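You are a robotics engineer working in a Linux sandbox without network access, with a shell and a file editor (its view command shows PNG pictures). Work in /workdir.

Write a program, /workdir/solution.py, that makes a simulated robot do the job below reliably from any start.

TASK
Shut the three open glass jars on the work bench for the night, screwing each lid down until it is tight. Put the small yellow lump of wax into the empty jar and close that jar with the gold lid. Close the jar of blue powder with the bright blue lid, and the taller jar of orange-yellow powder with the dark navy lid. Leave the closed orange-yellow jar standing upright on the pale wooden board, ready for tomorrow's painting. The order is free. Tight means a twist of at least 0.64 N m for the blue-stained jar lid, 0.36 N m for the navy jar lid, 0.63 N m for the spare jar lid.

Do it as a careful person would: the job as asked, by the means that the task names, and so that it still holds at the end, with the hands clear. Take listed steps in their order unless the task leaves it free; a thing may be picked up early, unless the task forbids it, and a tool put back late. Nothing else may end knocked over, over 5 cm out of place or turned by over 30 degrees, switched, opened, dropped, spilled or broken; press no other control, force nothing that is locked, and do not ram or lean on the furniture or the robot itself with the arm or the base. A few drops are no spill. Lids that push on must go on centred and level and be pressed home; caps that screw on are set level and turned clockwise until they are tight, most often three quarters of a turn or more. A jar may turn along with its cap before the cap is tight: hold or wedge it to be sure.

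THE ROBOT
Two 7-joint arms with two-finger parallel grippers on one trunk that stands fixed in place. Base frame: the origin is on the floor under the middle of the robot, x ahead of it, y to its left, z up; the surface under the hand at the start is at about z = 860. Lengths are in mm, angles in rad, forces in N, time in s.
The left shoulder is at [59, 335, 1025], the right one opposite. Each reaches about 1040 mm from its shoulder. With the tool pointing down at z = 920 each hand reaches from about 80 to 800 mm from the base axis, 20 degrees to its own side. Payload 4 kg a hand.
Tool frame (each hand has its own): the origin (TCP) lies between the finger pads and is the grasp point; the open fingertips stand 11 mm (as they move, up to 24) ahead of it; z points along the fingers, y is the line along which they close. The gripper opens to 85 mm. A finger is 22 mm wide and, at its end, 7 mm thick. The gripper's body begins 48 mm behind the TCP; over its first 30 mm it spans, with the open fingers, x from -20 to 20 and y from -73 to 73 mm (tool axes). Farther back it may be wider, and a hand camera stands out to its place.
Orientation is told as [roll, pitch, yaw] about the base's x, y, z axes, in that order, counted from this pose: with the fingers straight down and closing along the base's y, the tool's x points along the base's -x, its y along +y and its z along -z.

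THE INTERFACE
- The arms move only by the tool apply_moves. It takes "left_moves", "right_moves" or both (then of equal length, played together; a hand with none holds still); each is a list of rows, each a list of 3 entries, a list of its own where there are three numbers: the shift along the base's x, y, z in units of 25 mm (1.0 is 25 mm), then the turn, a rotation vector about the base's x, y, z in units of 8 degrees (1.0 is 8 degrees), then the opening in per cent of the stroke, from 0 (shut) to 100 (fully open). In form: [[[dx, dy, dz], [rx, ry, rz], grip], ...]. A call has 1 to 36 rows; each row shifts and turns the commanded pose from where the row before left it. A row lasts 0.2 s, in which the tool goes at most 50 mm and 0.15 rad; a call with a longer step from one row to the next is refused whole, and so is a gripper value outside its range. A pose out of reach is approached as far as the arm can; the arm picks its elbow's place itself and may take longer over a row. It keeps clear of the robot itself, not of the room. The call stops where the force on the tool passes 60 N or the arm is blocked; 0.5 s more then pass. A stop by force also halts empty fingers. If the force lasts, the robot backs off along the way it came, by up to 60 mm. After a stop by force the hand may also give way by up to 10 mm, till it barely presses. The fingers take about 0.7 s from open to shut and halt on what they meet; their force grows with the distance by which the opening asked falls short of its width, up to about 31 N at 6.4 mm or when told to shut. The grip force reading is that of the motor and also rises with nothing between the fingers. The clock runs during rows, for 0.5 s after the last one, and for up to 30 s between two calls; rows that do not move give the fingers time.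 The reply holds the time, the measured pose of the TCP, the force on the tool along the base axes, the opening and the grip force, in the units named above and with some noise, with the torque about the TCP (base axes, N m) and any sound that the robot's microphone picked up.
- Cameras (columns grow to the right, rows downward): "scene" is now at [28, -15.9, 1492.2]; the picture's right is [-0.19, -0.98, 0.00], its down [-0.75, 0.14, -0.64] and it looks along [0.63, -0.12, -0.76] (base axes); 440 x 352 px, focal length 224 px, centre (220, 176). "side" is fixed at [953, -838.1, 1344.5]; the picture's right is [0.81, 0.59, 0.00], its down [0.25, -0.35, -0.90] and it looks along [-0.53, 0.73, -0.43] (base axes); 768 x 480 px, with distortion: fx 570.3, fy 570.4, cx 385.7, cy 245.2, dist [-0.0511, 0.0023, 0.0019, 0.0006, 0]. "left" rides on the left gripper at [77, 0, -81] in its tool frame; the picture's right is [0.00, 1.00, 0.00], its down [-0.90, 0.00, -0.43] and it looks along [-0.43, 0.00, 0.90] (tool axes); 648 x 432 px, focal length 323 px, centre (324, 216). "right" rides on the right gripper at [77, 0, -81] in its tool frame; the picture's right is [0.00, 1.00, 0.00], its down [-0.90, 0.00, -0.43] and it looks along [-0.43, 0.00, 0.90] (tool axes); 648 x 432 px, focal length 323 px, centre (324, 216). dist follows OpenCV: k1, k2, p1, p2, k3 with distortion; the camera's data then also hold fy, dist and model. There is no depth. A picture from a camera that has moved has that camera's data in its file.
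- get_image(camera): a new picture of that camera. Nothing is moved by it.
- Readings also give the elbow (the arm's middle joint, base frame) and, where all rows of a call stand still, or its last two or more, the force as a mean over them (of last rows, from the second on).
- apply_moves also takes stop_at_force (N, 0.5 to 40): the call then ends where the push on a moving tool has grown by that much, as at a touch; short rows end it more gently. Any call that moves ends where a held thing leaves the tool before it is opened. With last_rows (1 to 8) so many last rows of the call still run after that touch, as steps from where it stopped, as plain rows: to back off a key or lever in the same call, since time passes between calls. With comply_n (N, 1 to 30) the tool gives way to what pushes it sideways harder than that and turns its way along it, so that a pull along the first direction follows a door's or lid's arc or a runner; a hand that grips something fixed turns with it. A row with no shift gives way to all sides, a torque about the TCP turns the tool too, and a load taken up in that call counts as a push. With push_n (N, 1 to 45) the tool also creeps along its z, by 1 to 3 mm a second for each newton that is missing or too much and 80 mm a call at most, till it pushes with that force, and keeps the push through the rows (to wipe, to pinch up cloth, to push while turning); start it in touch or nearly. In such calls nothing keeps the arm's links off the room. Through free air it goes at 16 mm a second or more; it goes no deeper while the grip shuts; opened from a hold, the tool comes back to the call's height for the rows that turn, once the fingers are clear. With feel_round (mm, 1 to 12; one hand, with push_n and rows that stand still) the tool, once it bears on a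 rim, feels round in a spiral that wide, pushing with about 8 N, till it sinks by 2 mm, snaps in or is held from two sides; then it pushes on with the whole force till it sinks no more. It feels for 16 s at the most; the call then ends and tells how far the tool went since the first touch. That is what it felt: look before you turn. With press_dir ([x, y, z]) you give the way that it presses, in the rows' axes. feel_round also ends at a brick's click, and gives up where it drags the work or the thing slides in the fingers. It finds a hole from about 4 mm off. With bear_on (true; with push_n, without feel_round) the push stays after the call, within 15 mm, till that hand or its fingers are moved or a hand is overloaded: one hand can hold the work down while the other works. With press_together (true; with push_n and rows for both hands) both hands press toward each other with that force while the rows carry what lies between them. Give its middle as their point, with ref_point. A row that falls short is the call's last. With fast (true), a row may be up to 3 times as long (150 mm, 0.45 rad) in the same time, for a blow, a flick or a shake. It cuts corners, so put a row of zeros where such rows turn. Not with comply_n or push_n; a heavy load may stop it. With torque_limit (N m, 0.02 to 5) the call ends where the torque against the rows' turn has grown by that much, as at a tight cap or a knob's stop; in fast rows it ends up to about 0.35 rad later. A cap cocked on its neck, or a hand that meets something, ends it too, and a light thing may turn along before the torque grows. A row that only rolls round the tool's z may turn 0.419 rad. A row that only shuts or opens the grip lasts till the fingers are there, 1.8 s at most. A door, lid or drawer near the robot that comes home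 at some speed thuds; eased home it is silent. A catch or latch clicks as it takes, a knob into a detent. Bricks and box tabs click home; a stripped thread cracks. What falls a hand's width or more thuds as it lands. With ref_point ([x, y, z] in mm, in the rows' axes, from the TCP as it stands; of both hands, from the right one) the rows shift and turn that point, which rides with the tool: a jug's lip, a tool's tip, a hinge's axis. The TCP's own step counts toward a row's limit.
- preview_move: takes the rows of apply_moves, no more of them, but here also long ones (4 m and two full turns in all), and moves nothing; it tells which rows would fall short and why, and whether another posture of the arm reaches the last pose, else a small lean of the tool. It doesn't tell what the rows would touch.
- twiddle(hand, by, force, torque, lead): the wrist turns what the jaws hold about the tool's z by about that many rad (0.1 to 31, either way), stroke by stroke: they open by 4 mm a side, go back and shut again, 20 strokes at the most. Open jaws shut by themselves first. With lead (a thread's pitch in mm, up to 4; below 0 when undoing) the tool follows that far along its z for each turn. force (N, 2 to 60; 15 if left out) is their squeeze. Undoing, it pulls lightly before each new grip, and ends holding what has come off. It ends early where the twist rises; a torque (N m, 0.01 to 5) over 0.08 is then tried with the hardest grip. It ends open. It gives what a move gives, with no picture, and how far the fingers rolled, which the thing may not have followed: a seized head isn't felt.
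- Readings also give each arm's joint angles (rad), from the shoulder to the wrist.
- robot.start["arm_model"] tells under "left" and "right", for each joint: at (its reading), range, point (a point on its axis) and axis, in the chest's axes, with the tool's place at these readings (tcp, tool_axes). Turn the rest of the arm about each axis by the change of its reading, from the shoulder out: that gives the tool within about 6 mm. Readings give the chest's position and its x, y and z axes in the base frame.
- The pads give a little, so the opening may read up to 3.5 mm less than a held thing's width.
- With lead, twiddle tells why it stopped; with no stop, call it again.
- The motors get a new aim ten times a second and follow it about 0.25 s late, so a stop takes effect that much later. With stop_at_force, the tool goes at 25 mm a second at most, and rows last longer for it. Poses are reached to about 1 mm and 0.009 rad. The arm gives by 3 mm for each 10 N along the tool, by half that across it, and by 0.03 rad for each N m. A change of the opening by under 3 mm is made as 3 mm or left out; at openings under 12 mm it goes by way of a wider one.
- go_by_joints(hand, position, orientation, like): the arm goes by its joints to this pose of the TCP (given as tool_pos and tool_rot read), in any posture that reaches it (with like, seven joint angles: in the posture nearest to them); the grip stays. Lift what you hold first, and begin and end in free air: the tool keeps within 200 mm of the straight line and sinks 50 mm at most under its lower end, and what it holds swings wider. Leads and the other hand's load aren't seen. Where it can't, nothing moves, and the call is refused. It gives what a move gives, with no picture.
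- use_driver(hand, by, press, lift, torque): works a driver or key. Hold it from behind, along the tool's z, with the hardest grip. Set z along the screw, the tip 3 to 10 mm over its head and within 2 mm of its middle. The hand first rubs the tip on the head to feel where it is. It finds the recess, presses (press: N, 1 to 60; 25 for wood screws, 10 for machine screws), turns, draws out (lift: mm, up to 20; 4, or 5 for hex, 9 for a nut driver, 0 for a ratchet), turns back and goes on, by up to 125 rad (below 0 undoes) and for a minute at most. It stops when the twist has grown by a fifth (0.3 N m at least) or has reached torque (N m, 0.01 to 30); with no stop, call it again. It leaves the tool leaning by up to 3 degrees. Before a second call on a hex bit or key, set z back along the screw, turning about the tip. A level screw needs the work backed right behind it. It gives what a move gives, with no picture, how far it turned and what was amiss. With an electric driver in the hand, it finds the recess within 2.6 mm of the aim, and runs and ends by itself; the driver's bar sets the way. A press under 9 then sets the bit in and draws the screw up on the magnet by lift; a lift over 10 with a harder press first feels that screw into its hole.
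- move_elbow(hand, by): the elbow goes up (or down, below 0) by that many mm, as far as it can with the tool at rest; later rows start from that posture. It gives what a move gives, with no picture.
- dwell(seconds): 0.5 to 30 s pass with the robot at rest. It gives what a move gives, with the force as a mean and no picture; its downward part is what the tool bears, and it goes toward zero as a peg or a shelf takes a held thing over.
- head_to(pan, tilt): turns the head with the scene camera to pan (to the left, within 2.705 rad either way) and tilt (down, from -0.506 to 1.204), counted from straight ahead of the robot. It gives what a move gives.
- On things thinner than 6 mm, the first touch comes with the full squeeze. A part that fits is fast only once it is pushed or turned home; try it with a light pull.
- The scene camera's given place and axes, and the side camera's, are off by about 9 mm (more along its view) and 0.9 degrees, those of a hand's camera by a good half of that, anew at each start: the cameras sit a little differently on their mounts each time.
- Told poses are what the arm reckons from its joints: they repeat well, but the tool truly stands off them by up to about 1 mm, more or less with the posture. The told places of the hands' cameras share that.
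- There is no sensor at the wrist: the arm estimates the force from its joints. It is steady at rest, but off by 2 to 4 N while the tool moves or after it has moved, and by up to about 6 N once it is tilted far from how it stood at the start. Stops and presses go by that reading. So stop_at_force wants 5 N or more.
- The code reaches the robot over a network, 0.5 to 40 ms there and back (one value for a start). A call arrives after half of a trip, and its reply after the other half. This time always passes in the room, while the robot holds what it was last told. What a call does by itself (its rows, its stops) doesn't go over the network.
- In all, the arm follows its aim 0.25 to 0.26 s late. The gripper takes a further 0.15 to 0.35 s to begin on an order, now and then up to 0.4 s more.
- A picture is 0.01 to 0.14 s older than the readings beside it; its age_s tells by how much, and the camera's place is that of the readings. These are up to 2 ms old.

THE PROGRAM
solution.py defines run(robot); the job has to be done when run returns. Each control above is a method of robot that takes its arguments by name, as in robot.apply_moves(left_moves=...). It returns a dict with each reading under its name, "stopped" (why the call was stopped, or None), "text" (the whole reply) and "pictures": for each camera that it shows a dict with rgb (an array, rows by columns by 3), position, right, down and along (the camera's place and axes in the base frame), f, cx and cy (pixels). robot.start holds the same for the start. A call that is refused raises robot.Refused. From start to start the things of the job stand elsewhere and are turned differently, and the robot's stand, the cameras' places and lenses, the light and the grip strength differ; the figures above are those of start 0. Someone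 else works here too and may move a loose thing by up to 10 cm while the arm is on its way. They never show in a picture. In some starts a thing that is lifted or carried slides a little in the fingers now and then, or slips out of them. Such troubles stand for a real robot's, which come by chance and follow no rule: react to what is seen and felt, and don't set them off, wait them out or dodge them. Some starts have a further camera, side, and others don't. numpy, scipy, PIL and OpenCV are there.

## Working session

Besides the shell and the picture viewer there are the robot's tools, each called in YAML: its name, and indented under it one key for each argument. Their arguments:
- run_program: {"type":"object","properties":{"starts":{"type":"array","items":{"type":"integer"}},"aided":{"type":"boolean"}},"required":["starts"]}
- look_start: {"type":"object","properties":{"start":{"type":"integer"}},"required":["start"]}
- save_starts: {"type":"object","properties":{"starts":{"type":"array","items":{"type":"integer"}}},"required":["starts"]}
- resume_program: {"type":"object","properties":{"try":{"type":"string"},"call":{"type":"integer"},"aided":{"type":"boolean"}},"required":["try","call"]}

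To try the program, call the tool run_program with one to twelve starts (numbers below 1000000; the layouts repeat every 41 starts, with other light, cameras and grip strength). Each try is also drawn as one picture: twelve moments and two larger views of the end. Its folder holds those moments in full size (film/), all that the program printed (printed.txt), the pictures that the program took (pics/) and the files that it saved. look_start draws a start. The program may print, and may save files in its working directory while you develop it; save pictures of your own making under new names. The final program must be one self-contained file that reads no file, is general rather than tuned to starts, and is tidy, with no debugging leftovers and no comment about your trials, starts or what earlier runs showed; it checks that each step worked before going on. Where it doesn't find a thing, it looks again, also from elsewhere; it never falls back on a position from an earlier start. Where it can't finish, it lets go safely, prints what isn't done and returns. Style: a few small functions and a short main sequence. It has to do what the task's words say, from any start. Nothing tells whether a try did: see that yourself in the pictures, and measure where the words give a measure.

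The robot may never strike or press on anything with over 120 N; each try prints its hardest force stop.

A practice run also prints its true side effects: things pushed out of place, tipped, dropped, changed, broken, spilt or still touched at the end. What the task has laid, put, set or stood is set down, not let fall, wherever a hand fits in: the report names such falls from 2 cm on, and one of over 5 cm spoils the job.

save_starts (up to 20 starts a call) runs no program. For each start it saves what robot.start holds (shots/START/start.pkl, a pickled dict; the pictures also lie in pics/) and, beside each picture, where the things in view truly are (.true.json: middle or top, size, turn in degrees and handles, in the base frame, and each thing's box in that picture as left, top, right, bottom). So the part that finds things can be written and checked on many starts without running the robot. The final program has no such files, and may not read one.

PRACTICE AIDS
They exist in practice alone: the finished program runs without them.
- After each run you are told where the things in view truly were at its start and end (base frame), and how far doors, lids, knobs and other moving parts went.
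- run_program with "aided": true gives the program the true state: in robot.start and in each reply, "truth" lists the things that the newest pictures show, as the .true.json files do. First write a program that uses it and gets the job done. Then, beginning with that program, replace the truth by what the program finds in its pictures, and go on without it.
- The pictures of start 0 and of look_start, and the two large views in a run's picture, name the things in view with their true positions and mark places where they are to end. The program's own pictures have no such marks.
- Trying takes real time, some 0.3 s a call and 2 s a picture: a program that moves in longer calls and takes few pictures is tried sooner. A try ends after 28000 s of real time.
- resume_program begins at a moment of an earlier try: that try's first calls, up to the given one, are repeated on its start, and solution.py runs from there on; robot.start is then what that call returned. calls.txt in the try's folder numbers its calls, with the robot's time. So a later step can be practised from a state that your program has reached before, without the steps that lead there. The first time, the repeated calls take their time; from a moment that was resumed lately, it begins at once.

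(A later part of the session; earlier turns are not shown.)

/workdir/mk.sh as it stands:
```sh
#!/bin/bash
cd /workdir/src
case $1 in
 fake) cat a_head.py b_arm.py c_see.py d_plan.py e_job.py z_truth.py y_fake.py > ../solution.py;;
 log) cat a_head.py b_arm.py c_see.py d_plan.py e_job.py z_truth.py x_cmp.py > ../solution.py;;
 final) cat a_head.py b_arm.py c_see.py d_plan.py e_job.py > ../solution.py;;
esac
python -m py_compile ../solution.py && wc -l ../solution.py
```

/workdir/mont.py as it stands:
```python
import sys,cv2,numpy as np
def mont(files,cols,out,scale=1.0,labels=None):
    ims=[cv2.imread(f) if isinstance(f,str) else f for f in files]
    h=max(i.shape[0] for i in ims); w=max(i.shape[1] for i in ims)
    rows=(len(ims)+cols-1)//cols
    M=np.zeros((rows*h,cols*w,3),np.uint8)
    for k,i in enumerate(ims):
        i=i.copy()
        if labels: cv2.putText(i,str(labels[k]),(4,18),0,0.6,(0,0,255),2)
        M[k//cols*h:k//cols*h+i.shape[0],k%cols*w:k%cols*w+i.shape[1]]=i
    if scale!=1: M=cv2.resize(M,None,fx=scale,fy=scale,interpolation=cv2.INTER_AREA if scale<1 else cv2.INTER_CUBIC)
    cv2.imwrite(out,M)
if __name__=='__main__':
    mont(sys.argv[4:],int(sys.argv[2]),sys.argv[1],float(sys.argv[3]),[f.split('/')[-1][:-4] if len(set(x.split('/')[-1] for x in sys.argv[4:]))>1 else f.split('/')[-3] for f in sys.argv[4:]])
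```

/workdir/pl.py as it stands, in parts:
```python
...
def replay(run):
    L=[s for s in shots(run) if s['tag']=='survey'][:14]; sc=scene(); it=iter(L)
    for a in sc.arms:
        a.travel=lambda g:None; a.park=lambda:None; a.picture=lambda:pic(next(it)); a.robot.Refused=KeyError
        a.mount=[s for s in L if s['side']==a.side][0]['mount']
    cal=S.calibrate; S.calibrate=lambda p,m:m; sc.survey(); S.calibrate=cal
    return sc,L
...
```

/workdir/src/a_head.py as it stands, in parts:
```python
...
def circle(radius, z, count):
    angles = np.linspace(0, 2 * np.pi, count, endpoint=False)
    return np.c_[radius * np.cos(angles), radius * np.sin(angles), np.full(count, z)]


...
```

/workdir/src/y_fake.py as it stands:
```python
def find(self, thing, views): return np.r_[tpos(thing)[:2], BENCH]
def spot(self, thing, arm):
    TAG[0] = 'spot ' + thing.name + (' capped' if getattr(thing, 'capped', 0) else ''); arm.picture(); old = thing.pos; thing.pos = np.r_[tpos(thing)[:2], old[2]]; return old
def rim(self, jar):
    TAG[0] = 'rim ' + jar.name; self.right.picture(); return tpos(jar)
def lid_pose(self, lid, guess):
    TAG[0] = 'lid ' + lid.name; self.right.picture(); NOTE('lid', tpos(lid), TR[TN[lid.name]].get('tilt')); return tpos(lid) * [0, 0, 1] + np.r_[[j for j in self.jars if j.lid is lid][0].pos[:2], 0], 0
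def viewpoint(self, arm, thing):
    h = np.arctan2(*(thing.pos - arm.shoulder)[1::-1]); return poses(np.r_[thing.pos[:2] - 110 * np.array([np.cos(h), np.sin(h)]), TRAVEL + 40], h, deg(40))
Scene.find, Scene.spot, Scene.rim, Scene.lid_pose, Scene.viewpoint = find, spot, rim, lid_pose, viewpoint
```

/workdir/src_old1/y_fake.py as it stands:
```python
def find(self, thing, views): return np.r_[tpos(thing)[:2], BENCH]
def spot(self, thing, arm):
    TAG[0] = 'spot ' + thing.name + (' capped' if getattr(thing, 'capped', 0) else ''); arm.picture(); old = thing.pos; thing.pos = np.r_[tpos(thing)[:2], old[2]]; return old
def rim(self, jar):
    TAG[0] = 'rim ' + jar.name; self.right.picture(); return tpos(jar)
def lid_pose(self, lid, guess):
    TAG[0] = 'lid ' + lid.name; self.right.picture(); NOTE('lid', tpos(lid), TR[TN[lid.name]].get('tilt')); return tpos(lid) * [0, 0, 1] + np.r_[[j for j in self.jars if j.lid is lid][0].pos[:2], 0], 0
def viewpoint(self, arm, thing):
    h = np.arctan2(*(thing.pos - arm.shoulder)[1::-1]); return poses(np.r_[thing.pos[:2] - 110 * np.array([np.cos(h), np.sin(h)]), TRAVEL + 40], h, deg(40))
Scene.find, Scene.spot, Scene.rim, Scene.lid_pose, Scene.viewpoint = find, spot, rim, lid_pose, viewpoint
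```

```bash
cd /workdir; cat src/c_see.py
```

```text
# ---------------------------------------------------------------- seeing

class Camera:
    def __init__(self, picture, mount):
        told = np.array([picture['right'], picture['down'], picture['along']]).T
        lens = np.array([[picture['f'], 0, picture['cx'] - 0.5], [0, picture['f'], picture['cy'] - 0.5], [0, 0, 1]])
        self.focal = picture['f']
        self.place = picture['position'] + told @ mount[:3]
        self.matrix = lens @ (told @ Rotation.from_rotvec(mount[3:]).as_matrix()).T

    def project(self, points):
        seen = (points - self.place) @ self.matrix.T
        return seen[..., :2] / seen[..., 2:]

    def cast(self, pixels, z):
        rays = np.c_[pixels, np.ones(len(pixels))] @ np.linalg.inv(self.matrix).T
        return self.place + rays * (z - self.place[2]) / rays[:, 2:]

    def flatten(self, image, corner, size, cell, z):
        """The image as it lies on the level plane at z, indexed by y and x."""
        plane = np.c_[[cell, 0, 0], [0, cell, 0], np.r_[corner, z] - self.place]
        shape = tuple(int(length / cell) for length in size)
        flat = cv2.warpPerspective(image, self.matrix @ plane, shape, flags=cv2.INTER_LINEAR | cv2.WARP_INVERSE_MAP)
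        depth = self.matrix[2] @ plane
        flat[np.add.outer(depth[1] * np.arange(shape[1]), depth[0] * np.arange(shape[0])) + depth[2] < 20] = 0
        return flat


class View(Camera):
    """A hand camera's picture, with the bench taken as white."""

    def __init__(self, picture, mount):
        super().__init__(picture, mount)
        rgb = cv2.GaussianBlur(picture['rgb'].astype('f4'), (0, 0), 0.8)
        sample = rgb[::4, ::4].reshape(-1, 3)
        rgb /= np.median(sample[sample.min(1) > 0.75 * np.percentile(sample.min(1), 90)], 0)
        self.rgb, self.hsv = rgb, cv2.cvtColor(rgb, cv2.COLOR_RGB2HSV)
        self.shade = np.log(rgb.mean(2) + 0.1)
        self.bench = bare_bench(rgb, self.shade)
        down, across = (np.indices(self.shade.shape).T - [picture['cy'], picture['cx']]).T / self.focal
        self.past_fingers = ((down < 0.16) | (np.abs(across) < 0.32)).astype('f4')

    def shows(self, colour):
        return cv2.inRange(self.hsv, *colour).astype('f4') / 255


def bare_bench(rgb, shade):
    """The largest pale, even stretch of a picture, with its specks."""
    smooth = cv2.GaussianBlur(shade, (0, 0), 1)
    slope = np.hypot(*np.gradient(smooth))
    pale = ((rgb.min(2) > 0.45) & (np.ptp(rgb, axis=2) < 0.16) & (slope < 0.018)).astype('u1')
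    _, labels, stats, _ = cv2.connectedComponentsWithStats(cv2.morphologyEx(pale, cv2.MORPH_OPEN, np.ones((5, 5))), connectivity=4)
    rest = labels != 1 + np.argmax(np.r_[stats[1:, 4], 0])
    _, labels, stats, _ = cv2.connectedComponentsWithStats(rest.astype('u1'))
    return (~rest | (stats[labels, 4] < 60)).astype('u1')


def match_specks(views, cell=1.25, half=14, reach=18):
    """Pixels in which two views show the same speck of the bench."""
    flats = []
    for view in views:
        specks = view.shade - cv2.GaussianBlur(view.shade, (0, 0), 4)
        bare = view.flatten(view.bench, MAP_CORNER, MAP_SIZE, cell, BENCH)
        bare = cv2.erode(bare, np.ones((2 * (half + reach) + 1,) * 2), borderValue=0)
        flats.append((view.flatten(specks, MAP_CORNER, MAP_SIZE, cell, BENCH), bare))
    for i, j in itertools.combinations(range(len(views)), 2):
        corners = cv2.goodFeaturesToTrack(np.tanh(20 * flats[i][0]), 120, 0.01, 14, mask=flats[i][1] & flats[j][1], blockSize=7)
        found = []
        for corner in [] if corners is None else corners[:, 0]:
            patch = cv2.getRectSubPix(flats[i][0], (2 * half + 1,) * 2, corner)
            area = cv2.getRectSubPix(flats[j][0], (2 * (half + reach) + 1,) * 2, corner)
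            likeness, place = peak(cv2.matchTemplate(area, patch, cv2.TM_CCOEFF_NORMED))
            if likeness > 0.6:
                found.append([corner, corner + place - reach])
        if found:
            points = np.insert(MAP_CORNER + cell * np.array(found), 2, BENCH, axis=2)
            yield i, j, views[i].project(points[:, 0]), views[j].project(points[:, 1])


def peak(score):
    """The highest value of a map and its column and row, to a fraction of a cell."""
    _, best, _, place = cv2.minMaxLoc(score)
    near = cv2.getRectSubPix(score, (3, 3), place)
    lines = np.array([near[1], near[:, 1]])
    return best, place + (lines[:, 2] - lines[:, 0]) / (2 * (2 * best - lines[:, 0] - lines[:, 2]) + 1e-9)


def calibrate(pictures, mount):
    """Finds how a camera sits on its hand: the bench's specks must agree from all sides."""
    scale = np.array([1, 1, 1, 0.002, 0.002, 0.002])

    def misfit(guess):
        cameras = [Camera(picture, guess * scale) for picture in pictures]
        gaps = [(cameras[i].cast(a, BENCH) - cameras[j].cast(b, BENCH))[:, :2].ravel() for i, j, a, b in matches]
        return np.concatenate(gaps + [guess / 20])

    for slack in (3, 0.7):
        matches = list(match_specks([View(picture, mount) for picture in pictures]))
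        mount = scale * least_squares(misfit, mount / scale, loss='cauchy', f_scale=slack).x
    return mount


def carve(views):
    """Heights above the bench that nothing exceeds, since the bench was seen past them."""
    solid, heights = True, 0
    for z in np.arange(0, 280, MAP_CELL[2]):
        solid &= ~np.any([view.flatten(view.bench, MAP_CORNER, MAP_SIZE, MAP_CELL[0], BENCH + z) for view in views], 0)
        heights = heights + MAP_CELL[2] * solid
    beyond_edge = np.maximum.accumulate(heights == 0, axis=1)
    return (heights * beyond_edge).T, beyond_edge.T


def seen_from_all(views, flats, area, z):
    """The mean of the views' flattened images, each place counted only in the views that show it."""
    shown = [view.flatten(view.past_fingers, *area, z) for view in views]
    return sum(map(np.multiply, flats, shown)) / np.maximum(sum(shown), min(len(views), 2))


def offsets(radius, cell):
    steps = cell * np.arange(-int(radius / cell) - 1, int(radius / cell) + 2)
    return steps + 1j * steps[:, None]


def colour_share(views, area, colour, z, inner, outer):
    """For each place: how much of a level ring about it has the colour."""
    flat = seen_from_all(views, [view.flatten(view.shows(colour), *area, z) for view in views], area, z)
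    span = np.abs(offsets(outer, area[2]))
    ring = (inner <= span) & (span < outer)
    return cv2.filter2D(flat, -1, ring / ring.sum())


def circle_score(views, area, z, radius):
    """For each place: how well edges run along a level circle about it."""
    cell, edges = area[2], []
    for view in views:
        pixel = np.linalg.norm(view.place - np.r_[area[0] + area[1] / 2, z]) / view.focal
        dy, dx = np.gradient(view.flatten(view.shade, *area, z), cell / max(pixel, cell))
        edges.append((dx + 1j * dy) ** 2 / (dx ** 2 + dy ** 2 + 0.02 ** 2))
    flat, span = seen_from_all(views, edges, area, z), offsets(radius + 3, cell)
    ring = np.exp(-((np.abs(span) - radius) / max(0.7, cell)) ** 2)
    ring = ring / ring.sum() * np.exp(2j * np.angle(span))
    return cv2.filter2D(flat.real.astype('f4'), -1, ring.real) + cv2.filter2D(flat.imag.astype('f4'), -1, ring.imag)


def likeness(thing, views, area, foot):
    """For each place of the area (corner, size, cell): how well the thing fits there, from 0 to 1."""
    if not isinstance(thing, Jar):
        z, edge = foot + thing.height / 2, thing.radius
        fit = (colour_share(views, area, thing.colour, z, 0, edge)
               - colour_share(views, area, thing.colour, z, edge, edge + 6 + edge ** 2 / 150))
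        # A small lump is told from a spot on something larger by lying on its own.
        return fit * colour_share(views, area, COLOURLESS, z, 11, 20) ** 2 if edge < 10 else fit
    top = foot + thing.height
    if thing.capped:
        return likeness(thing.lid, views, area, top - 7)
    neck = thing.lid.radius - 3.7
    rims = [circle_score(views, area, top - 1, neck), circle_score(views, area, top - 14.5, neck - 3.7)]
    inside = colour_share(views, area, thing.colour, foot + thing.filled, 0, 22)
    return np.sqrt(np.maximum(rims[0], 0) * np.maximum(rims[1], 0)) * (0.5 + np.minimum(2 * inside, 1))


def locate(thing, views, middle, reach, cell, others=()):
    """The best place for the thing within reach of the middle, and how well it fits there."""
    half = np.add(reach, thing.radius + 60) * np.ones(2)
    area = middle[:2] - half, 2 * half, cell
    score = likeness(thing, views, area, middle[2])
    places = area[0] + cell * np.stack(np.indices(score.shape)[::-1], -1)
    allowed = (np.abs(places - middle[:2]) <= reach).all(-1)
    for other in others:
        allowed &= distance(places, other.pos) > 0.8 * (thing.radius + other.radius)
    if thing.pos is not None:
        score = score * np.where(distance(places, thing.pos) < 5, 1, 0.85)
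    best, place = peak(np.where(allowed, score, 0).astype('f4'))
    return np.r_[area[0] + cell * place, middle[2]], best


def edge_offsets(image, pixels, outward, reach):
    """How far outward of each pixel the image drops most, and whether it drops clearly."""
    steps = np.arange(-reach, reach + 1)
    rays = (pixels[:, None] + steps[:, None] * outward[:, None]).astype('f4')
    drop = cv2.filter2D(cv2.remap(image, rays, None, cv2.INTER_LINEAR), -1,
                        np.array([[1, 2, 1, 0, -1, -2, -1]]) / 4, borderType=cv2.BORDER_REPLICATE)
    near = np.abs(steps - steps[drop.argmax(1), None]) < 3
    crest = near * np.maximum(drop - 0.7 * drop.max(1, keepdims=True), 1e-6)
    return crest @ steps / crest.sum(1), drop.max(1) > 0.2


def lid_outline(lid, view, guess):
    """From a close view: the middle of a lid's lower edge, its lean, and how much of its outline fits."""
    profile = (0.3, 0.1), (0.3, 7.5), (1.1, 9.3), (2.8, 9.9)
    shape = np.vstack([circle(lid.radius - inset, z, 180) for inset, z in profile])
    outward = circle(1, 0, 60)[:, :2]
    own = np.median(cv2.getRectSubPix(view.rgb, (30, 30), view.project(guess + [0, 0, lid.height])), (0, 1))
    tint = np.clip(view.rgb @ (own - own.mean()) / (3 * own.var() + 1e-3), 0, 1).astype('f4')

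    def outline(fit):
        pixels = view.project(guess + fit[:3] + Rotation.from_rotvec([*deg(fit[3:]), 0]).apply(shape))
        return pixels[np.argmax(pixels @ outward.T, 0)]

    def misfit(fit):
        return np.r_[clear * (((outline(fit) - edge) * outward).sum(1) - offset), 0.07 * fit]

    fit = np.zeros(5)
    for reach, loss in ((40, 'soft_l1'), (15, 'cauchy'), (8, 'cauchy')):
        edge = outline(fit)
        offset, clear = edge_offsets(tint, edge, outward, reach)
        fit = least_squares(misfit, fit, loss=loss, f_scale=1.5).x
    return guess + fit[:3], deg(fit[3:]), np.mean(clear & (np.abs(misfit(fit)[:len(outward)]) < 2.5))
```

```bash
cd /workdir; cat src/d_plan.py
```

```text
# ---------------------------------------------------------------- the bench, and ways across it

class Scene:
    """The arms, the things of the job and a map of everything else."""

    def __init__(self, robot):
        readings = dict(robot.start)
        self.arms = self.left, self.right = [Arm(robot, side, readings) for side in ('left', 'right')]
        self.wax = Thing('wax', 8.5, 10, WAX_YELLOW)
        self.board = Thing('board', 86, 18, WOOD)
        self.jars = self.tall, self.blue, self.empty = (
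            Jar('orange-yellow jar', 33.5, 116, ORANGE, lid=Thing('navy lid', 32, 10, NAVY), filled=80, tight=0.36),
            Jar('blue jar', 33.5, 86, BLUE, lid=Thing('bright blue lid', 31, 10, BLUE), filled=35, tight=0.64),
            Jar('empty jar', 33.5, 86, GREY, lid=Thing('gold lid', 31, 10, GOLD), tight=0.63))
        self.loose = [self.board, *self.jars, *(jar.lid for jar in self.jars), self.wax]
        self.swings = itertools.cycle([0, 0.3, -0.3])
        self.room = self.on_bench = None

    def other(self, arm):
        return self.right if arm is self.left else self.left

    def survey(self):
        """Looks the bench over, each time from other angles, finds the things and maps the rest."""
        views, swing = [], next(self.swings)
        self.right.park()
        for arm in self.arms:
            pictures = []
            for station in shifted(arm.stations, heading=swing):
                with suppress(arm.robot.Refused):
                    arm.travel(station)
                pictures.append(arm.picture())
            arm.park()
            arm.mount = calibrate(pictures, arm.mount)
            views += [View(picture, arm.mount) for picture in pictures]
        heights, self.on_bench = carve(views)
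        cells = MAP_CORNER + MAP_CELL[:2] * np.stack(np.indices(heights.shape), -1)
        for count, thing in enumerate(self.loose):
            thing.pos = self.find(thing, views, self.loose[:count])
            if thing.pos is not None:
                heights[distance(cells, thing.pos) < thing.radius + 12] = 0
        free = heights[..., None] <= np.arange(0, 280, MAP_CELL[2])
        self.room = distance_transform_edt(free, sampling=MAP_CELL).astype('f4') - MAP_CELL[0] / 2

    def beside(self, thing, others):
        """Those of the others that cannot stand in one place with the thing."""
        return [other for other in others if other is not thing and other.pos is not None
                and self.board not in (thing, other) and {thing, other} != {self.wax, self.empty}]

    def find(self, thing, views, found):
        """Where on the whole bench a thing stands, if it is seen."""
        middle = np.r_[MAP_CORNER + MAP_SIZE / 2, BENCH if thing.pos is None else thing.pos[2]]
        pos, fit = locate(thing, views, middle, MAP_SIZE / 2 - 100, 1.5, self.beside(thing, found))
        return pos if fit > 0.3 else None

    def spot(self, thing, arm, least=0.45):
        """Looks for a thing from where the hand is; gives how far off its noted place it stood."""
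        pos, fit = locate(thing, [arm.look()], thing.pos, 130, 1, self.beside(thing, self.loose))
        if fit < least:
            raise Failed(f'the {thing.name} is not to be seen')
        shift, thing.pos = pos - thing.pos, pos
        return shift

    def see_lid(self, lid, guess):
        """Notes where the holding hand sees a lid over its jar, and gives the lid's lean."""
        middle, lean, agree = lid_outline(lid, self.right.look(), guess)
        if agree < 0.55:
            raise Failed(f'the {lid.name} is not over its jar')
        lid.pos = middle
        return lean

    def rim(self, jar):
        """Where exactly the held jar stands, as the holding hand sees it."""
        pos, fit = locate(jar, [self.right.look()], jar.pos, 12, 0.25)
        if fit < 0.45 or distance(pos, jar.pos) > 7:
            raise Failed(f'the {jar.name} is not held squarely')
        return pos

    def clearance(self, points, radii, ignore=(), other=None):
        """The least room between these spheres and the clutter, the things and the other hand."""
        cell = np.rint((points - np.r_[MAP_CORNER, BENCH + MAP_CELL[2] / 2]) / MAP_CELL).astype(int)
        room = self.room[tuple(np.moveaxis(np.clip(cell, 0, np.array(self.room.shape) - 1), -1, 0))]
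        for thing in self.loose:
            if thing not in ignore and thing.pos is not None:
                beside, over = distance(points, thing.pos) - thing.radius, points[..., 2] - thing.pos[2] - thing.height
                room = np.minimum(room, np.hypot(np.maximum(beside, 0), np.maximum(over, 0)))
        if other is not None:
            for middle, radius in zip(*hand_spheres(other.pose() if other.load else other.stations[0], OPEN)):
                room = np.minimum(room, np.linalg.norm(points - middle, axis=-1) - radius)
        return (room - radii).min(-1)

    def cost(self, arm, path, gap, ignore=(), load=None):
        """How tight and awkward these paths of a hand are; load: points carried along with the tool."""
        room = self.clearance(*hand_spheres(path, gap), ignore, self.other(arm))
        if load is not None:
            room = np.minimum(room, self.clearance(path[..., None, :3] + load, 1, ignore, self.other(arm)))
        risk = np.exp(-room / 10)
        return 2 * risk.max(-1) + risk.mean(-1) + arm.strain(path)

    def approach_cost(self, arm, pose, gap, *ignore):
        return self.cost(arm, arm.way_down(pose), gap, ignore)

    def plan_view(self, thing):
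        """An arm and a pose from which its camera looks down at the thing."""
        heading, tilt = headings_by_tilts(25, 40, 55)
        views = poses(thing.pos, heading, tilt)
        views[:, :3] -= tool_axes(views) @ LOOKED_AT
        costs = [self.cost(arm, views[:, None], OPEN) + 0.1 * np.abs(heading) + tilt for arm in self.arms]
        side, best = cheapest(np.array(costs), f'see the {thing.name}')
        return self.arms[side], views[best]

    def plan_carry(self, jar, goal):
        """The arm and grasp that serve best both where a jar stands and where it is to go."""
        heading, tilt = headings_by_tilts(0, 15, 30, 42, 54, 65, 74)
        grasps = [jar_grasp(jar, pos, heading, tilt) for pos in (jar.pos, goal)]
        costs = [sum(self.approach_cost(arm, grasp, OPEN, jar) for grasp in grasps) + 0.3 * tilt for arm in self.arms]
        side, best = cheapest(np.array(costs), f'take the {jar.name}')
        return self.arms[side], grasps[0][best]

    def plan_wax(self):
        """The arm that is to move the wax, with its poses at the wax and in the jar's mouth."""
        heading, tilt = headings_by_tilts(0, 15)
        picks = drawn_back(poses(self.wax.pos, heading, tilt), 20 * np.sin(tilt), 29)
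        drops = poses(self.empty.pos + [0, 0, self.empty.height - 9], HEADINGS, 0)
        costs = [(self.approach_cost(arm, picks, 30, self.wax) + 4 * tilt)[:, None] + 0.2 * np.abs(heading[:, None] - HEADINGS)
                 + self.approach_cost(arm, drops, 20, self.empty) for arm in self.arms]
        side, pick, drop = cheapest(np.array(costs), 'take the wax')
        return self.arms[side], picks[pick], drops[drop]

    def plan_route(self, arm, goal):
        """Poses that bring the hand's load to just over the goal, low but clear of everything."""
        start, routes = arm.pose(), []
        aside = np.cross(goal[:3] - start[:3], [0, 0, 1]) / max(distance(start, goal), 1)
        for lift, share, detour in itertools.product((25, 40, 60, 100, 145), (0.15, 0.5, 0.85), range(-150, 151, 50)):
            route = np.array([start, shifted(start + share * (goal - start), *aside * detour), goal])
            route[:, 2] = start[2] + lift
            route[1:, 2] = max(start[2] + lift, goal[2] + 25)
            routes.append(arm.in_reach(route))
        routes = np.array(routes)
        path = way(routes[:, :2], routes[:, 1:], 20).reshape(len(routes), -1, 5)
        load = arm.load.outline() + arm.load.pos - start[:3]
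        effort = path[..., 2].mean(1) / 120 + distance(routes[:, :2], routes[:, 1:]).sum(1) / 400
        # Should the load slip, it had better come down on bare bench.
        landing = (path[..., None, :3] + load) * [1, 1, 0] + [0, 0, BENCH]
        effort += 2 * np.mean(self.clearance(landing, 0, [arm.load]) < 3, 1)
        costs = self.cost(arm, path, arm.read('finger_gap'), [arm.load], load) + effort - effort.min()
        return routes[cheapest(costs, f'carry the {arm.load.name}')]

    def closing_cost(self, jar, spot, heading):
        """How well a jar at spot can be held from this heading and closed from above."""
        hold, turn = jar_grasp(jar, spot, heading, HOLD_TILT), poses(spot + [0, 0, jar.height + 6], heading, 0)
        turning = np.concatenate([way(shifted(turn, heading=STROKE), shifted(turn, heading=-STROKE), 5),
                                  way(turn, shifted(turn, z=40), 2)], -2)
        middles, radii = hand_spheres(hold, OPEN)
        lid_covered = 0 if jar.capped or jar.lid.pos is None else np.exp(-((distance(middles, jar.lid.pos) - radii).min(-1) - 70) / 15)
        near_trunk = np.exp(-(middles[..., 0].min(-1) - 170) / 30)
        return (self.approach_cost(self.right, hold, OPEN, jar) + lid_covered + near_trunk
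                + self.cost(self.left, turning, OPEN, [jar, jar.lid]))

    def plan_spot(self, jar):
        """Where to close a jar: where it stands, or else on a free part of the bench nearby."""
        grid = itertools.product(range(340, 681, 20), range(90, 291, 20), [BENCH])
        spots = np.array([jar.pos, *grid])
        costs = self.closing_cost(jar, spots[:, None], HOLD_HEADINGS).min(1)
        room = self.clearance(spots[:, None] + jar.outline(), 1, [jar])
        on_bench = self.on_bench[tuple(((spots[:, :2] - [90, 0] - MAP_CORNER) / MAP_CELL[:2]).astype(int).T)]
        moving = 0.8 + distance(spots, jar.pos) / 600 + 3 * np.exp(-room / 12) + np.where(on_bench, 0, np.inf)
        costs[1:] += moving[1:]
        if jar is self.empty and self.wax in self.loose:
            farthest = [np.maximum(distance(spots, arm.shoulder), distance(self.wax.pos, arm.shoulder) - 70) for arm in self.arms]
            costs += np.exp((np.min(farthest, 0) - 630) / 10)
        return spots[cheapest(costs, f'close the {jar.name}')]


def headings_by_tilts(*degrees):
    return [grid.ravel() for grid in np.meshgrid(HEADINGS, deg(degrees))]


def cheapest(costs, purpose):
    if not costs.min() < 12:
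        raise Failed(f'there is no room to {purpose}')
    return np.unravel_index(np.argmin(costs), costs.shape)
```

```bash
cd /workdir; cat src/e_job.py; cat rt.py
```

```text
# ---------------------------------------------------------------- taking and setting down

def need(*things):
    for thing in things:
        if thing.pos is None:
            raise Failed(f'the {thing.name} was not found')


def inspect(scene, thing, least=0.45):
    """Looks down at a thing and notes where it is; gives the arm that looks."""
    arm, pose = scene.plan_view(thing)
    scene.other(arm).park()
    arm.travel(pose)
    scene.spot(thing, arm, least)
    return arm


def confirm(scene, arm, thing):
    """Checks that a thing is still about where it was noted; gives how far off it stands."""
    shift = scene.spot(thing, arm)
    if np.linalg.norm(shift) > 12:
        raise Moved(f'the {thing.name} has been moved')
    return shift


def approach(scene, arm, thing, pose, opening=OPEN):
    """Brings the open fingers to the pose, looking at the thing twice on the way."""
    if scene.other(arm).load is None:
        scene.other(arm).park()
    arm.travel(arm.above(pose))
    pose = shifted(pose, *confirm(scene, arm, thing))
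    arm.reach(arm.above(pose, NEAR))
    pose = shifted(pose, *confirm(scene, arm, thing))
    if opening != arm.opening:
        arm.jaws(opening)
    arm.reach(pose, step=5, stop_at_force=10)
    return pose


def grip(arm, thing, narrowest, widest):
    arm.width = arm.jaws(0)
    if not narrowest < arm.width < widest:
        raise Failed(f'the fingers missed the {thing.name}')
    arm.load, arm.taken_at = thing, arm.pose()


def check_load(arm):
    """Fails if the hand's load has slipped out, or down to a narrower part."""
    thing = arm.load
    if thing is None or arm.read('finger_gap') > arm.width - 3:
        return
    arm.width = arm.jaws(0)
    if arm.width < thing.radius:
        arm.load = thing.pos = None
        raise Failed(f'the {thing.name} slipped out of the fingers')
    if isinstance(thing, Jar):
        thing.pos, arm.taken_at = thing.pos - [0, 0, 35], shifted(arm.taken_at, z=35)
        raise Failed(f'the {thing.name} slid down in the fingers')


def carry(arm, *waypoints):
    """Moves the hand's load along and checks that it is still held."""
    for pose in waypoints:
        before = arm.pose()
        try:
            arm.reach(pose, step=22)
        finally:
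            arm.load.pos = arm.load.pos + (arm.pose() - before)[:3]
            check_load(arm)


def bring(scene, arm, goal):
    """Carries the hand's load to just over the goal."""
    carry(arm, *scene.plan_route(arm, goal), arm.in_reach(shifted(goal, z=20)))


def let_go(arm):
    arm.load = None
    if arm.opening != OPEN:
        arm.jaws(min(OPEN, 2 * arm.read('finger_gap') + 5))
    arm.rise()
    if arm.opening != OPEN:
        arm.jaws(OPEN)


def set_down(scene, arm):
    """Lowers the hand's load until the bench or the board bears it, and lets go."""
    thing, board = arm.load, scene.board
    on_bench = shifted(arm.pose(), z=BENCH - thing.pos[2])
    arm.move(shifted(on_bench, z=-40), step=3, stop_at_force=6)
    raised = arm.pose()[2] > on_bench[2] + board.height / 2
    on_board = raised and board.pos is not None and distance(thing.pos, board.pos) < 65
    thing.pos = np.r_[thing.pos[:2], BENCH + on_board * board.height]
    let_go(arm)


def free_hands(scene):
    """Puts back whatever the hands hold and takes them out of the way."""
    for arm in scene.arms:
        with suppress(Failed, arm.robot.Refused):
            check_load(arm)
            if arm.load is not None and distance(arm.pose(), arm.taken_at) > 10:
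                bring(scene, arm, arm.taken_at)
        with suppress(Failed, arm.robot.Refused):
            if arm.load is not None:
                set_down(scene, arm)
            let_go(arm)
            arm.park()


def move_jar(scene, jar, goal):
    arm, pose = scene.plan_carry(jar, goal)
    pose = approach(scene, arm, jar, pose)
    grip(arm, jar, 64, 70)
    if jar.home is None:
        jar.home = jar.pos
    bring(scene, arm, shifted(pose, *(goal - jar.pos)))
    set_down(scene, arm)
    scene.spot(jar, arm)


def make_room(scene, jar):
    """Has the jar stand where both hands can work on it."""
    spot = scene.plan_spot(jar)
    if distance(spot, jar.pos) > 5:
        move_jar(scene, jar, spot)


# ---------------------------------------------------------------- closing a jar

def hold(scene, jar):
    """Holds the jar on the bench with the right hand; gives the hand's heading."""
    make_room(scene, jar)
    heading = HOLD_HEADINGS[cheapest(scene.closing_cost(jar, jar.pos, HOLD_HEADINGS), f'hold the {jar.name}')]
    approach(scene, scene.right, jar, jar_grasp(jar, jar.pos, heading, HOLD_TILT))
    grip(scene.right, jar, 64, 70)
    jar.pos = scene.rim(jar)
    return heading


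def take_lid(scene, lid, heading):
    left, picks = scene.left, poses(lid.pos + [0, 0, LID_GRASP], HEADINGS, 0)
    costs = scene.approach_cost(left, picks, OPEN, lid) + 0.2 * np.abs(HEADINGS - heading)
    left.move(approach(scene, left, lid, picks[cheapest(costs, f'take the {lid.name}')]))
    grip(left, lid, 2 * lid.radius - 3.5, 2 * lid.radius + 2)


def level(lean, within=2.5):
    return np.linalg.norm(lean) < deg(within)


def line_up(scene, lid, lean, target):
    """Steers the held lid until the holding hand sees it level, with its lower edge at the target."""
    for _ in range(4):
        turn = STILL if level(lean) else np.r_[-lean, 0]
        scene.left.play([((target - lid.pos) / 3, turn / 3)] * 3, ref_point=(lid.pos - scene.left.pose()[:3]).tolist())
        lean = scene.see_lid(lid, target)
        if distance(lid.pos, target) < 0.6 and level(lean):
            return


def lower_lid(scene, lid, seat):
    """Lowers the held lid until it touches, and rubs it in if it stays on the rim; gives its lean."""
    scene.left.play([([0, 0, -1.5], STILL)] * 11, stop_at_force=6)
    lean = scene.see_lid(lid, seat)
    if level(lean) and lid.pos[2] > seat[2] + 1.8:
        share = np.linspace(0, 1, 17)
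        spiral = np.diff(np.r_[2 * share * np.exp(4j * np.pi * share), 0])
        scene.left.play([([step.real, step.imag, 0], STILL) for step in spiral], push_n=6)
        lean = scene.see_lid(lid, seat)
    return lean


def set_lid_on(scene, jar, heading):
    """Sets the held lid level on the held jar and starts it on its thread."""
    left, lid = scene.left, jar.lid
    seat = jar.pos + [0, 0, jar.height - LID_SEAT]
    bring(scene, left, poses(seat + [0, 0, LID_GRASP], heading, 0))
    reckoned = lid.pos[2]
    lean = scene.see_lid(lid, lid.pos)
    # A camera that sees the lid too low has seen the rim too near, along its slanting line of sight.
    if abs(error := lid.pos[2] - reckoned) < 3:
        seat = drawn_back(poses(seat, heading, 0), 1.25 * error, error)[:3]
    for _ in range(3):
        line_up(scene, lid, lean, seat + [0, 0, 9])
        lean = lower_lid(scene, lid, seat)
        if level(lean) and lid.pos[2] < seat[2] + 1.8:
            left.load, jar.capped = None, True
            scene.loose.remove(lid)
            left.play([(STILL, [0, 0, -STROKE / 10])] * 10, push_n=5)
            return
        carry(left, shifted(left.pose(), z=12))
        high_side = np.array([-lean[1], lean[0], 0]) / max(np.linalg.norm(lean), deg(2))
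        seat = seat + 1.6 * high_side
    raise Failed(f'the {lid.name} does not go on')


def twist(scene):
    return (scene.left.read('torque')[2] - scene.right.read('torque')[2]) / 2


def turn_lid(scene, jar, start):
    """Takes the lid anew and turns it clockwise for one stroke; sums up the twists felt beyond the wanted one."""
    left = scene.left
    left.jaws(2 * jar.lid.radius + 12)
    left.reach(start)
    left.reach(start)
    slack, beyond = twist(scene), np.zeros(1)
    if not 2 * jar.lid.radius - 3.5 < left.jaws(0) < 2 * jar.lid.radius + 2:
        raise Failed(f'the fingers missed the {jar.lid.name}')
    left.play([(STILL, [0, 0, -0.05])] * 11, torque_limit=0.4)
    # The readings are noisy and may be off, so the stroke goes on until they lie well beyond.
    while np.maximum(beyond - 0.28, 0).sum() < 0.28 and left.pose()[3] > start[3] - 2 * STROKE:
        if left.play([(STILL, [0, 0, -0.035 if beyond[-1] else -0.05])] + [(STILL, STILL)] * 2):
            raise Failed(f'the hand was stopped on the {jar.lid.name}')
        beyond = np.append(beyond, max(twist(scene) - slack - jar.tight, 0))
    return beyond.sum()


def close(scene, jar):
    need(jar, jar.lid)
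    left, heading = scene.left, hold(scene, jar)
    if jar.capped:
        over = poses(jar.pos + [0, 0, jar.height + 40], heading, 0)
        left.travel(left.above(over))
        left.reach(over)
    else:
        take_lid(scene, jar.lid, heading)
        set_lid_on(scene, jar, heading)
    start = poses(np.r_[left.pose()[:2], jar.pos[2] + jar.height + 7], heading + STROKE, 0)
    tight = any(felt > 0.5 for felt in itertools.accumulate(turn_lid(scene, jar, start) for _ in range(3)))
    left.jaws(OPEN)
    left.reach(shifted(left.pose(), z=35))
    seat = jar.pos + [0, 0, jar.height - LID_SEAT]
    if not (level(scene.see_lid(jar.lid, seat), within=3.5) and jar.lid.pos[2] < seat[2] + 1 and tight):
        raise Failed(f'the {jar.lid.name} is not screwed down')
    left.park()
    let_go(scene.right)
    scene.spot(jar, scene.right)


# ---------------------------------------------------------------- the job

def move_wax(scene, wax, jar):
    """Takes the wax off the bench and lets it go inside the jar's mouth."""
    arm, pick, drop = scene.plan_wax()
    pick = approach(scene, arm, wax, pick, opening=28)
    arm.move(shifted(pick, z=-12), step=1.5, stop_at_force=5)
    arm.move(shifted(arm.pose(), z=0.8))
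    arm.jaws(19)
    arm.jaws(13)
    grip(arm, wax, 10, 21)
    bring(scene, arm, drawn_back(drop, 60, 60))
    drop = shifted(drop, *scene.spot(jar, arm))
    carry(arm, shifted(drop, z=50), shifted(drop, z=36))
    arm.move(drop, step=3, stop_at_force=6)
    arm.load = None
    arm.jaws(arm.read('finger_gap') + 4)
    arm.jaws(10)
    arm.reach(shifted(drop, z=45), step=10)
    arm.jaws(OPEN)


def put_wax_in(scene):
    wax, jar = scene.wax, scene.empty
    need(jar)
    if wax.pos is not None and distance(wax.pos, jar.pos) > jar.radius:
        make_room(scene, jar)
        move_wax(scene, wax, jar)
    wax.pos = jar.pos
    inspect(scene, wax)
    if distance(wax.pos, jar.pos) > jar.radius:
        raise Failed('the wax is not in the jar')
    scene.loose.remove(wax)


def put_back(scene, jar):
    need(jar)
    if jar.home is not None and distance(jar.pos, jar.home) > 20:
        move_jar(scene, jar, jar.home)


def on_board(scene, jar):
    """Looks at the board and tells whether the jar stands on it."""
    arm = inspect(scene, scene.board, least=0.3)
    if jar.pos[2] > BENCH:
        scene.spot(jar, arm)
    return jar.pos[2] > BENCH and distance(jar.pos, scene.board.pos) < 30


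def put_on_board(scene, jar):
    need(jar, scene.board)
    if not on_board(scene, jar):
        move_jar(scene, jar, scene.board.pos + [0, 0, scene.board.height])
        if not on_board(scene, jar):
            raise Moved(f'the {jar.name} is not well on the board')


def attempt(scene, task, step, *arguments):
    """Runs a step; after a failure it frees the hands, looks the bench over and starts the step anew."""
    look_again = scene.room is None
    for _ in range(7):
        try:
            if look_again:
                scene.survey()
            step(scene, *arguments)
            return True
        except (Failed, scene.left.robot.Refused) as trouble:
            print(f'While trying to {task}: {trouble}.')
            free_hands(scene)
            look_again = not isinstance(trouble, Moved)
    print(f'Not done: {task}.')
    return False


def run(robot):
    scene = Scene(robot)
    tall, blue, empty = scene.jars
    attempt(scene, 'close the orange-yellow jar', close, tall)
    attempt(scene, 'stand the orange-yellow jar on the board', put_on_board, tall)
    if attempt(scene, 'put the wax into the empty jar', put_wax_in):
        attempt(scene, 'close the jar with the wax', close, empty)
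    else:
        print('Not done: close the jar with the wax.')
    attempt(scene, 'put the jar with the wax back', put_back, empty)
    attempt(scene, 'close the blue jar', close, blue)
    attempt(scene, 'put the blue jar back', put_back, blue)
    attempt(scene, 'leave the orange-yellow jar on the board', put_on_board, tall)
    free_hands(scene)
# draws the planned carrying routes on the map
from pl import *
ims=[]
for run in sys.argv[1:]:
    sc,L=replay(run); H=(sc.room<0).sum(2)*8
    im=cv2.cvtColor(np.where(H==0,255,np.clip(190-H,0,255)).astype('u1'),cv2.COLOR_GRAY2BGR)[:230,40:330]; im=cv2.resize(im,None,fx=2,fy=2,interpolation=0)
    px=lambda p:(int((p[1]+800-160)/2),int((p[0]-100)/2))
    for t in sc.loose: cv2.circle(im,px(t.pos),int(t.radius/2),(0,160,0),1)
    o=[]
    def route(jar,goal):
        a,g=sc.plan_carry(jar,goal); a.pose=lambda:g; a.load=jar; a.read=lambda n:66; t=time.time()
        r=sc.plan_route(a,S.shifted(g,*(goal-jar.pos))); a.load=None; o.append((int(r[0,2]-g[2]),int(r[1,2]-g[2]),round(time.time()-t,1)))
        P=r[:,:3]-g[:3]+jar.pos
        for p,q in zip(P,P[1:]): cv2.line(im,px(p),px(q),(0,0,255) if jar is sc.tall else (255,0,0),2)
        jar.pos=goal
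    for jar in (sc.tall,sc.empty,sc.blue):
        home=jar.pos; spot=sc.plan_spot(jar)
        if S.distance(spot,home)>5: route(jar,spot)
        if jar is sc.empty: sc.loose.remove(sc.wax)
        sc.loose.remove(jar.lid); jar.capped=True
        if jar is sc.tall: home=sc.board.pos+[0,0,18]
        if S.distance(jar.pos,home)>20: route(jar,home)
    print(run,o); ims.append(im[::-1,::-1].copy())
mont(ims,3,'v/a.png',1)
```

```bash
cd /workdir; cat pl.py; ls runs | tail -30; ls runs/023* | head -30; cat src/x_cmp.py src/z_truth.py; cat sub.py; nproc
```

```text
# offline planning check on the survey pictures of a run
from ds import *
def replay(run):
    L=[s for s in shots(run) if s['tag']=='survey'][:14]; sc=scene(); it=iter(L)
    for a in sc.arms:
        a.travel=lambda g:None; a.park=lambda:None; a.picture=lambda:pic(next(it)); a.robot.Refused=KeyError
        a.mount=[s for s in L if s['side']==a.side][0]['mount']
    cal=S.calibrate; S.calibrate=lambda p,m:m; sc.survey(); S.calibrate=cal
    return sc,L
f=lambda p:np.r_[p[:3],np.degrees(p[3:])].round().astype(int).tolist()
if __name__=='__main__':
  C=[]; ch=S.cheapest
  def cheapest(c,p): C.append(round(float(c.min()),2)); return ch(c,p)
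  S.cheapest=cheapest
  for run in sys.argv[1:]:
    sc,L=replay(run); print(run,[(t.name[:6],None if t.pos is None else round(float(S.distance(t.pos,tp(L[-1],t.name))),1)) for t in sc.loose])
    for jar in (sc.tall,sc.empty,sc.blue):
      try:
        C.clear(); t=time.time(); home=jar.pos; spot=sc.plan_spot(jar); o=f'  {jar.name[:6]} {f(home)[:2]}->{f(spot)[:2]}'
        if S.distance(spot,home)>5: a,g=sc.plan_carry(jar,spot); o+=f' {a.side[0]}{f(g)[3:]}'; jar.pos=spot
        if jar is sc.empty: a,p,d=sc.plan_wax(); o+=f' wax {a.side[0]}{f(p)} {f(d)[3]}'; sc.wax.pos=jar.pos; va,v=sc.plan_view(sc.wax); o+=f' see {va.side[0]}{f(v)[2:]}'; sc.loose.remove(sc.wax)
        h=S.HOLD_HEADINGS[cheapest(sc.closing_cost(jar,jar.pos,S.HOLD_HEADINGS),'hold')]; o+=f' hold {np.degrees(h):.0f}'
        cheapest(sc.approach_cost(sc.left,S.poses(jar.lid.pos+[0,0,19.5],S.HEADINGS,0),85,jar.lid),'lid')
        sc.loose.remove(jar.lid); jar.capped=True
        if jar is sc.tall: va,v=sc.plan_view(sc.board); o+=' '+va.side[0]; home=sc.board.pos+[0,0,18]; a,g=sc.plan_carry(jar,home); o+=f' board {f(v)} {a.side[0]}{f(g)[3:]}'
        jar.pos=home; print(o,C,round(time.time()-t,1))
      except S.Failed as e: print(o,'FAIL',e,C)
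017_start164
018_start164
019_start0
019_start13
019_start16
019_start7
020_start1
020_start2
020_start3
020_start48
021_start4
021_start5
021_start6
021_start8
022_start10
022_start11
022_start12
022_start14
022_start15
022_start46
022_start47
022_start9
023_start14
023_start17
023_start18
023_start19
023_start20
023_start21
023_start22
023_start23
runs/023_start14:
calls.txt
film
film.png
log.txt
pics
printed.txt
shots.pkl
solution.py

runs/023_start17:
calls.txt
film
film.png
log.txt
pics
printed.txt
shots.pkl
solution.py

runs/023_start18:
calls.txt
film
film.png
log.txt
pics
printed.txt
shots.pkl
solution.py



_spot, _rim, _lid, _find, _survey, _locate, _outline, _twist = Scene.spot, Scene.rim, Scene.see_lid, Scene.find, Scene.survey, locate, lid_outline, twist
def err(thing, pos):
    return (pos - tpos(thing)).round(1).tolist() if TN[thing.name] in TR else ''
def locate(thing, views, *a):
    p, f = _locate(thing, views, *a); NOTE('  LOC', TAG[0], '|', thing.name, p.round(1).tolist(), 'fit', round(f, 2), 'err', err(thing, p)); return p, f
def lid_outline(lid, view, guess):
    p, l, a = _outline(lid, view, guess); j = [j for j in SC[0].jars if j.lid is lid][0]
    NOTE('  LID', lid.name, 'vs seat', (p - j.pos - [0, 0, j.height - LID_SEAT]).round(1).tolist(), 'lean', np.degrees(l).round(1).tolist(), 'agree', round(a, 2), 'err', err(lid, p), REL(j)); return p, l, a
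def twist(scene):
    t = _twist(scene); NOTE('  TW', round(t, 2), REL(scene.right.load)); return t
SC = []
def survey(self): TAG[0] = 'survey'; SC[:] = [self]; _survey(self)
def spot(self, thing, arm, *k): TAG[0] = 'spot ' + thing.name + (' capped' if getattr(thing, 'capped', 0) else ''); return _spot(self, thing, arm, *k)
def rim(self, jar): TAG[0] = 'rim ' + jar.name; return _rim(self, jar)
def lid_pose(self, lid, guess): TAG[0] = 'lid ' + lid.name; return _lid(self, lid, guess)
Scene.survey, Scene.spot, Scene.rim, Scene.see_lid = survey, spot, rim, lid_pose
_print = print
def print(*a, **k):
    if 'file' not in k: _print(f'{CLOCK[0]:.0f}', *a); NOTE('PRINT', *a)
    else: _print(*a, **k)


# ======== dev hooks
import pickle, json, time
TN = {'wax': 'wax lump', 'board': 'birch painting panel', 'orange-yellow jar': 'ochre pigment jar', 'blue jar': 'blue pigment jar', 'empty jar': 'spare jar', 'navy lid': 'navy jar lid', 'bright blue lid': 'blue-stained jar lid', 'gold lid': 'spare jar lid'}
TR = {}; LOG = open('log.txt', 'w'); SHOTS = []; TAG = ['survey']; CLOCK = [0]
def NOTE(*a): print(f'{CLOCK[0]:6.1f}', *a, file=LOG, flush=True)
def _truth(reply):
    for t in reply.get('truth', []) or []:
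        o = TR.get(t['name'])
        if o and t['name'] in TN.values() and np.linalg.norm(np.subtract(o['centre'], t['centre'])) > 3:
            NOTE('   ~', t['name'], o['centre'], '->', t['centre'], t.get('yaw'), t.get('tilt'))
        TR[t['name']] = t
def REL(jar):
    if TN[jar.name] not in TR: return None
    j, l = TR[TN[jar.name]], TR[TN[jar.lid.name]]
    return (j['yaw'] - l['yaw']) % 360, j['yaw'], l['centre'], l.get('tilt'), j['centre']
_call = Arm.call
def call(self, control, **a):
    r = _call(self, control, **a); CLOCK[0] = r['time']
    extra = [x[:160] for x in r['text'].split('\n') if x and not x.startswith(('left', 'right', 'chest', 'head', 'time', 'stopped'))]
    NOTE(self.side[0], control[:5], len(a.get(self.side + '_moves', [])), self.pose()[:3].round(1).tolist(), np.degrees(self.pose()[3:]).round().tolist(), 'gap', self.read('finger_gap'), 'G', self.read('grip_force'), 'F', self.read('wrist_force').tolist(), 'q', self.read('joint angles').round(1).tolist(), (r['stopped'] or '')[:90], *extra)
    _truth(r); return r
Arm.call = call
def picture(self):
    r = self.robot.get_image(camera=self.side); _truth(r); p = dict(r['pictures'][self.side])
    q = {k: v for k, v in p.items() if k != 'rgb'}
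    SHOTS.append(dict(tag=TAG[0], side=self.side, pic=q, mount=self.mount.copy(), truth={n: TR[n] for n in TN.values() if n in TR}, pose=self.pose(), gap=self.read('finger_gap'), t=CLOCK[0]))
    pickle.dump(SHOTS, open('shots.pkl', 'wb')); return p
Arm.picture = picture
def tpos(thing):
    t = TR[TN[thing.name]]; return np.r_[t['centre'][:2], t['centre'][2] - thing.height / 2]
_run = run
def run(robot):
    _truth(robot.start); _run(robot)
def sub(path, pairs):
    s=open(path).read()
    for a,b in pairs:
        assert s.count(a)==1,(path,a,s.count(a))
        s=s.replace(a,b)
    open(path,'w').write(s)
2
```

```bash
cd /workdir; ./mk.sh log; cat ds.py; cat > hm.py <<'E'
from pl import *
ims=[]
for run in sys.argv[1:]:
    sc,L=replay(run); H=((sc.room<0).sum(2)*8)
    im=cv2.applyColorMap(np.clip(H*255/160,0,255).astype('u1'),cv2.COLORMAP_JET); im[H==0]=255
    im=cv2.resize(im[:230,40:330],None,fx=3,fy=3,interpolation=0)
    px=lambda p:(int((p[1]+800-160)*3/4),int((p[0]-100)*3/4))
    for t in sc.loose: cv2.circle(im,px(t.pos),int(t.radius*3/4),(0,160,0),1)
    ims.append(im[::-1,::-1].copy())
mont(ims,2,'v/a.png',1)
E
python hm.py runs/023_start17 runs/023_start19 runs/023_start20 runs/023_start21
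```

```text
1041 ../solution.py
import os,time,sys,glob,pickle,json,cv2,numpy as np
from mont import mont
import types
def build(parts=('a_head','b_arm','c_see','d_plan','e_job')):
    m=types.ModuleType('S'); sys.modules['S']=m
    exec(compile(''.join(open(f'/workdir/src/{p}.py').read() for p in parts),'S','exec'),m.__dict__); return m
S=build()
TN = {'wax': 'wax lump', 'board': 'birch painting panel', 'orange-yellow jar': 'ochre pigment jar', 'blue jar': 'blue pigment jar', 'empty jar': 'spare jar', 'navy lid': 'navy jar lid', 'bright blue lid': 'blue-stained jar lid', 'gold lid': 'spare jar lid'}
HT={'wax':10,'board':18,'orange-yellow jar':116,'blue jar':86,'empty jar':86}
def shots(run):
    L=pickle.load(open(f'{run}/shots.pkl','rb'))
    F=sorted(f for f in glob.glob(f'{run}/pics/*.png') if not os.path.basename(f).startswith('000_'))
    if len(F)!=len(L): print('count',run,len(F),len(L))
    last={s['side']:s['mount'] for s in L}
    for s,f in zip(L,F):
        s['file']=f; s['run']=run
        if s['tag']=='survey': s['mount']=last[s['side']]
    return L[:len(F)]
def pic(s): return dict(s['pic'],rgb=cv2.imread(s['file'])[...,::-1].copy())
def view(s): return S.View(pic(s),s['mount'])
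def tp(s,name):
    t=s['truth'][TN[name]]; return np.r_[t['centre'][:2],t['centre'][2]-HT.get(name,10)/2]
def scene():
    class R: start=pickle.load(open('/workdir/shots/0/start.pkl','rb'))
    return S.Scene(R)
```

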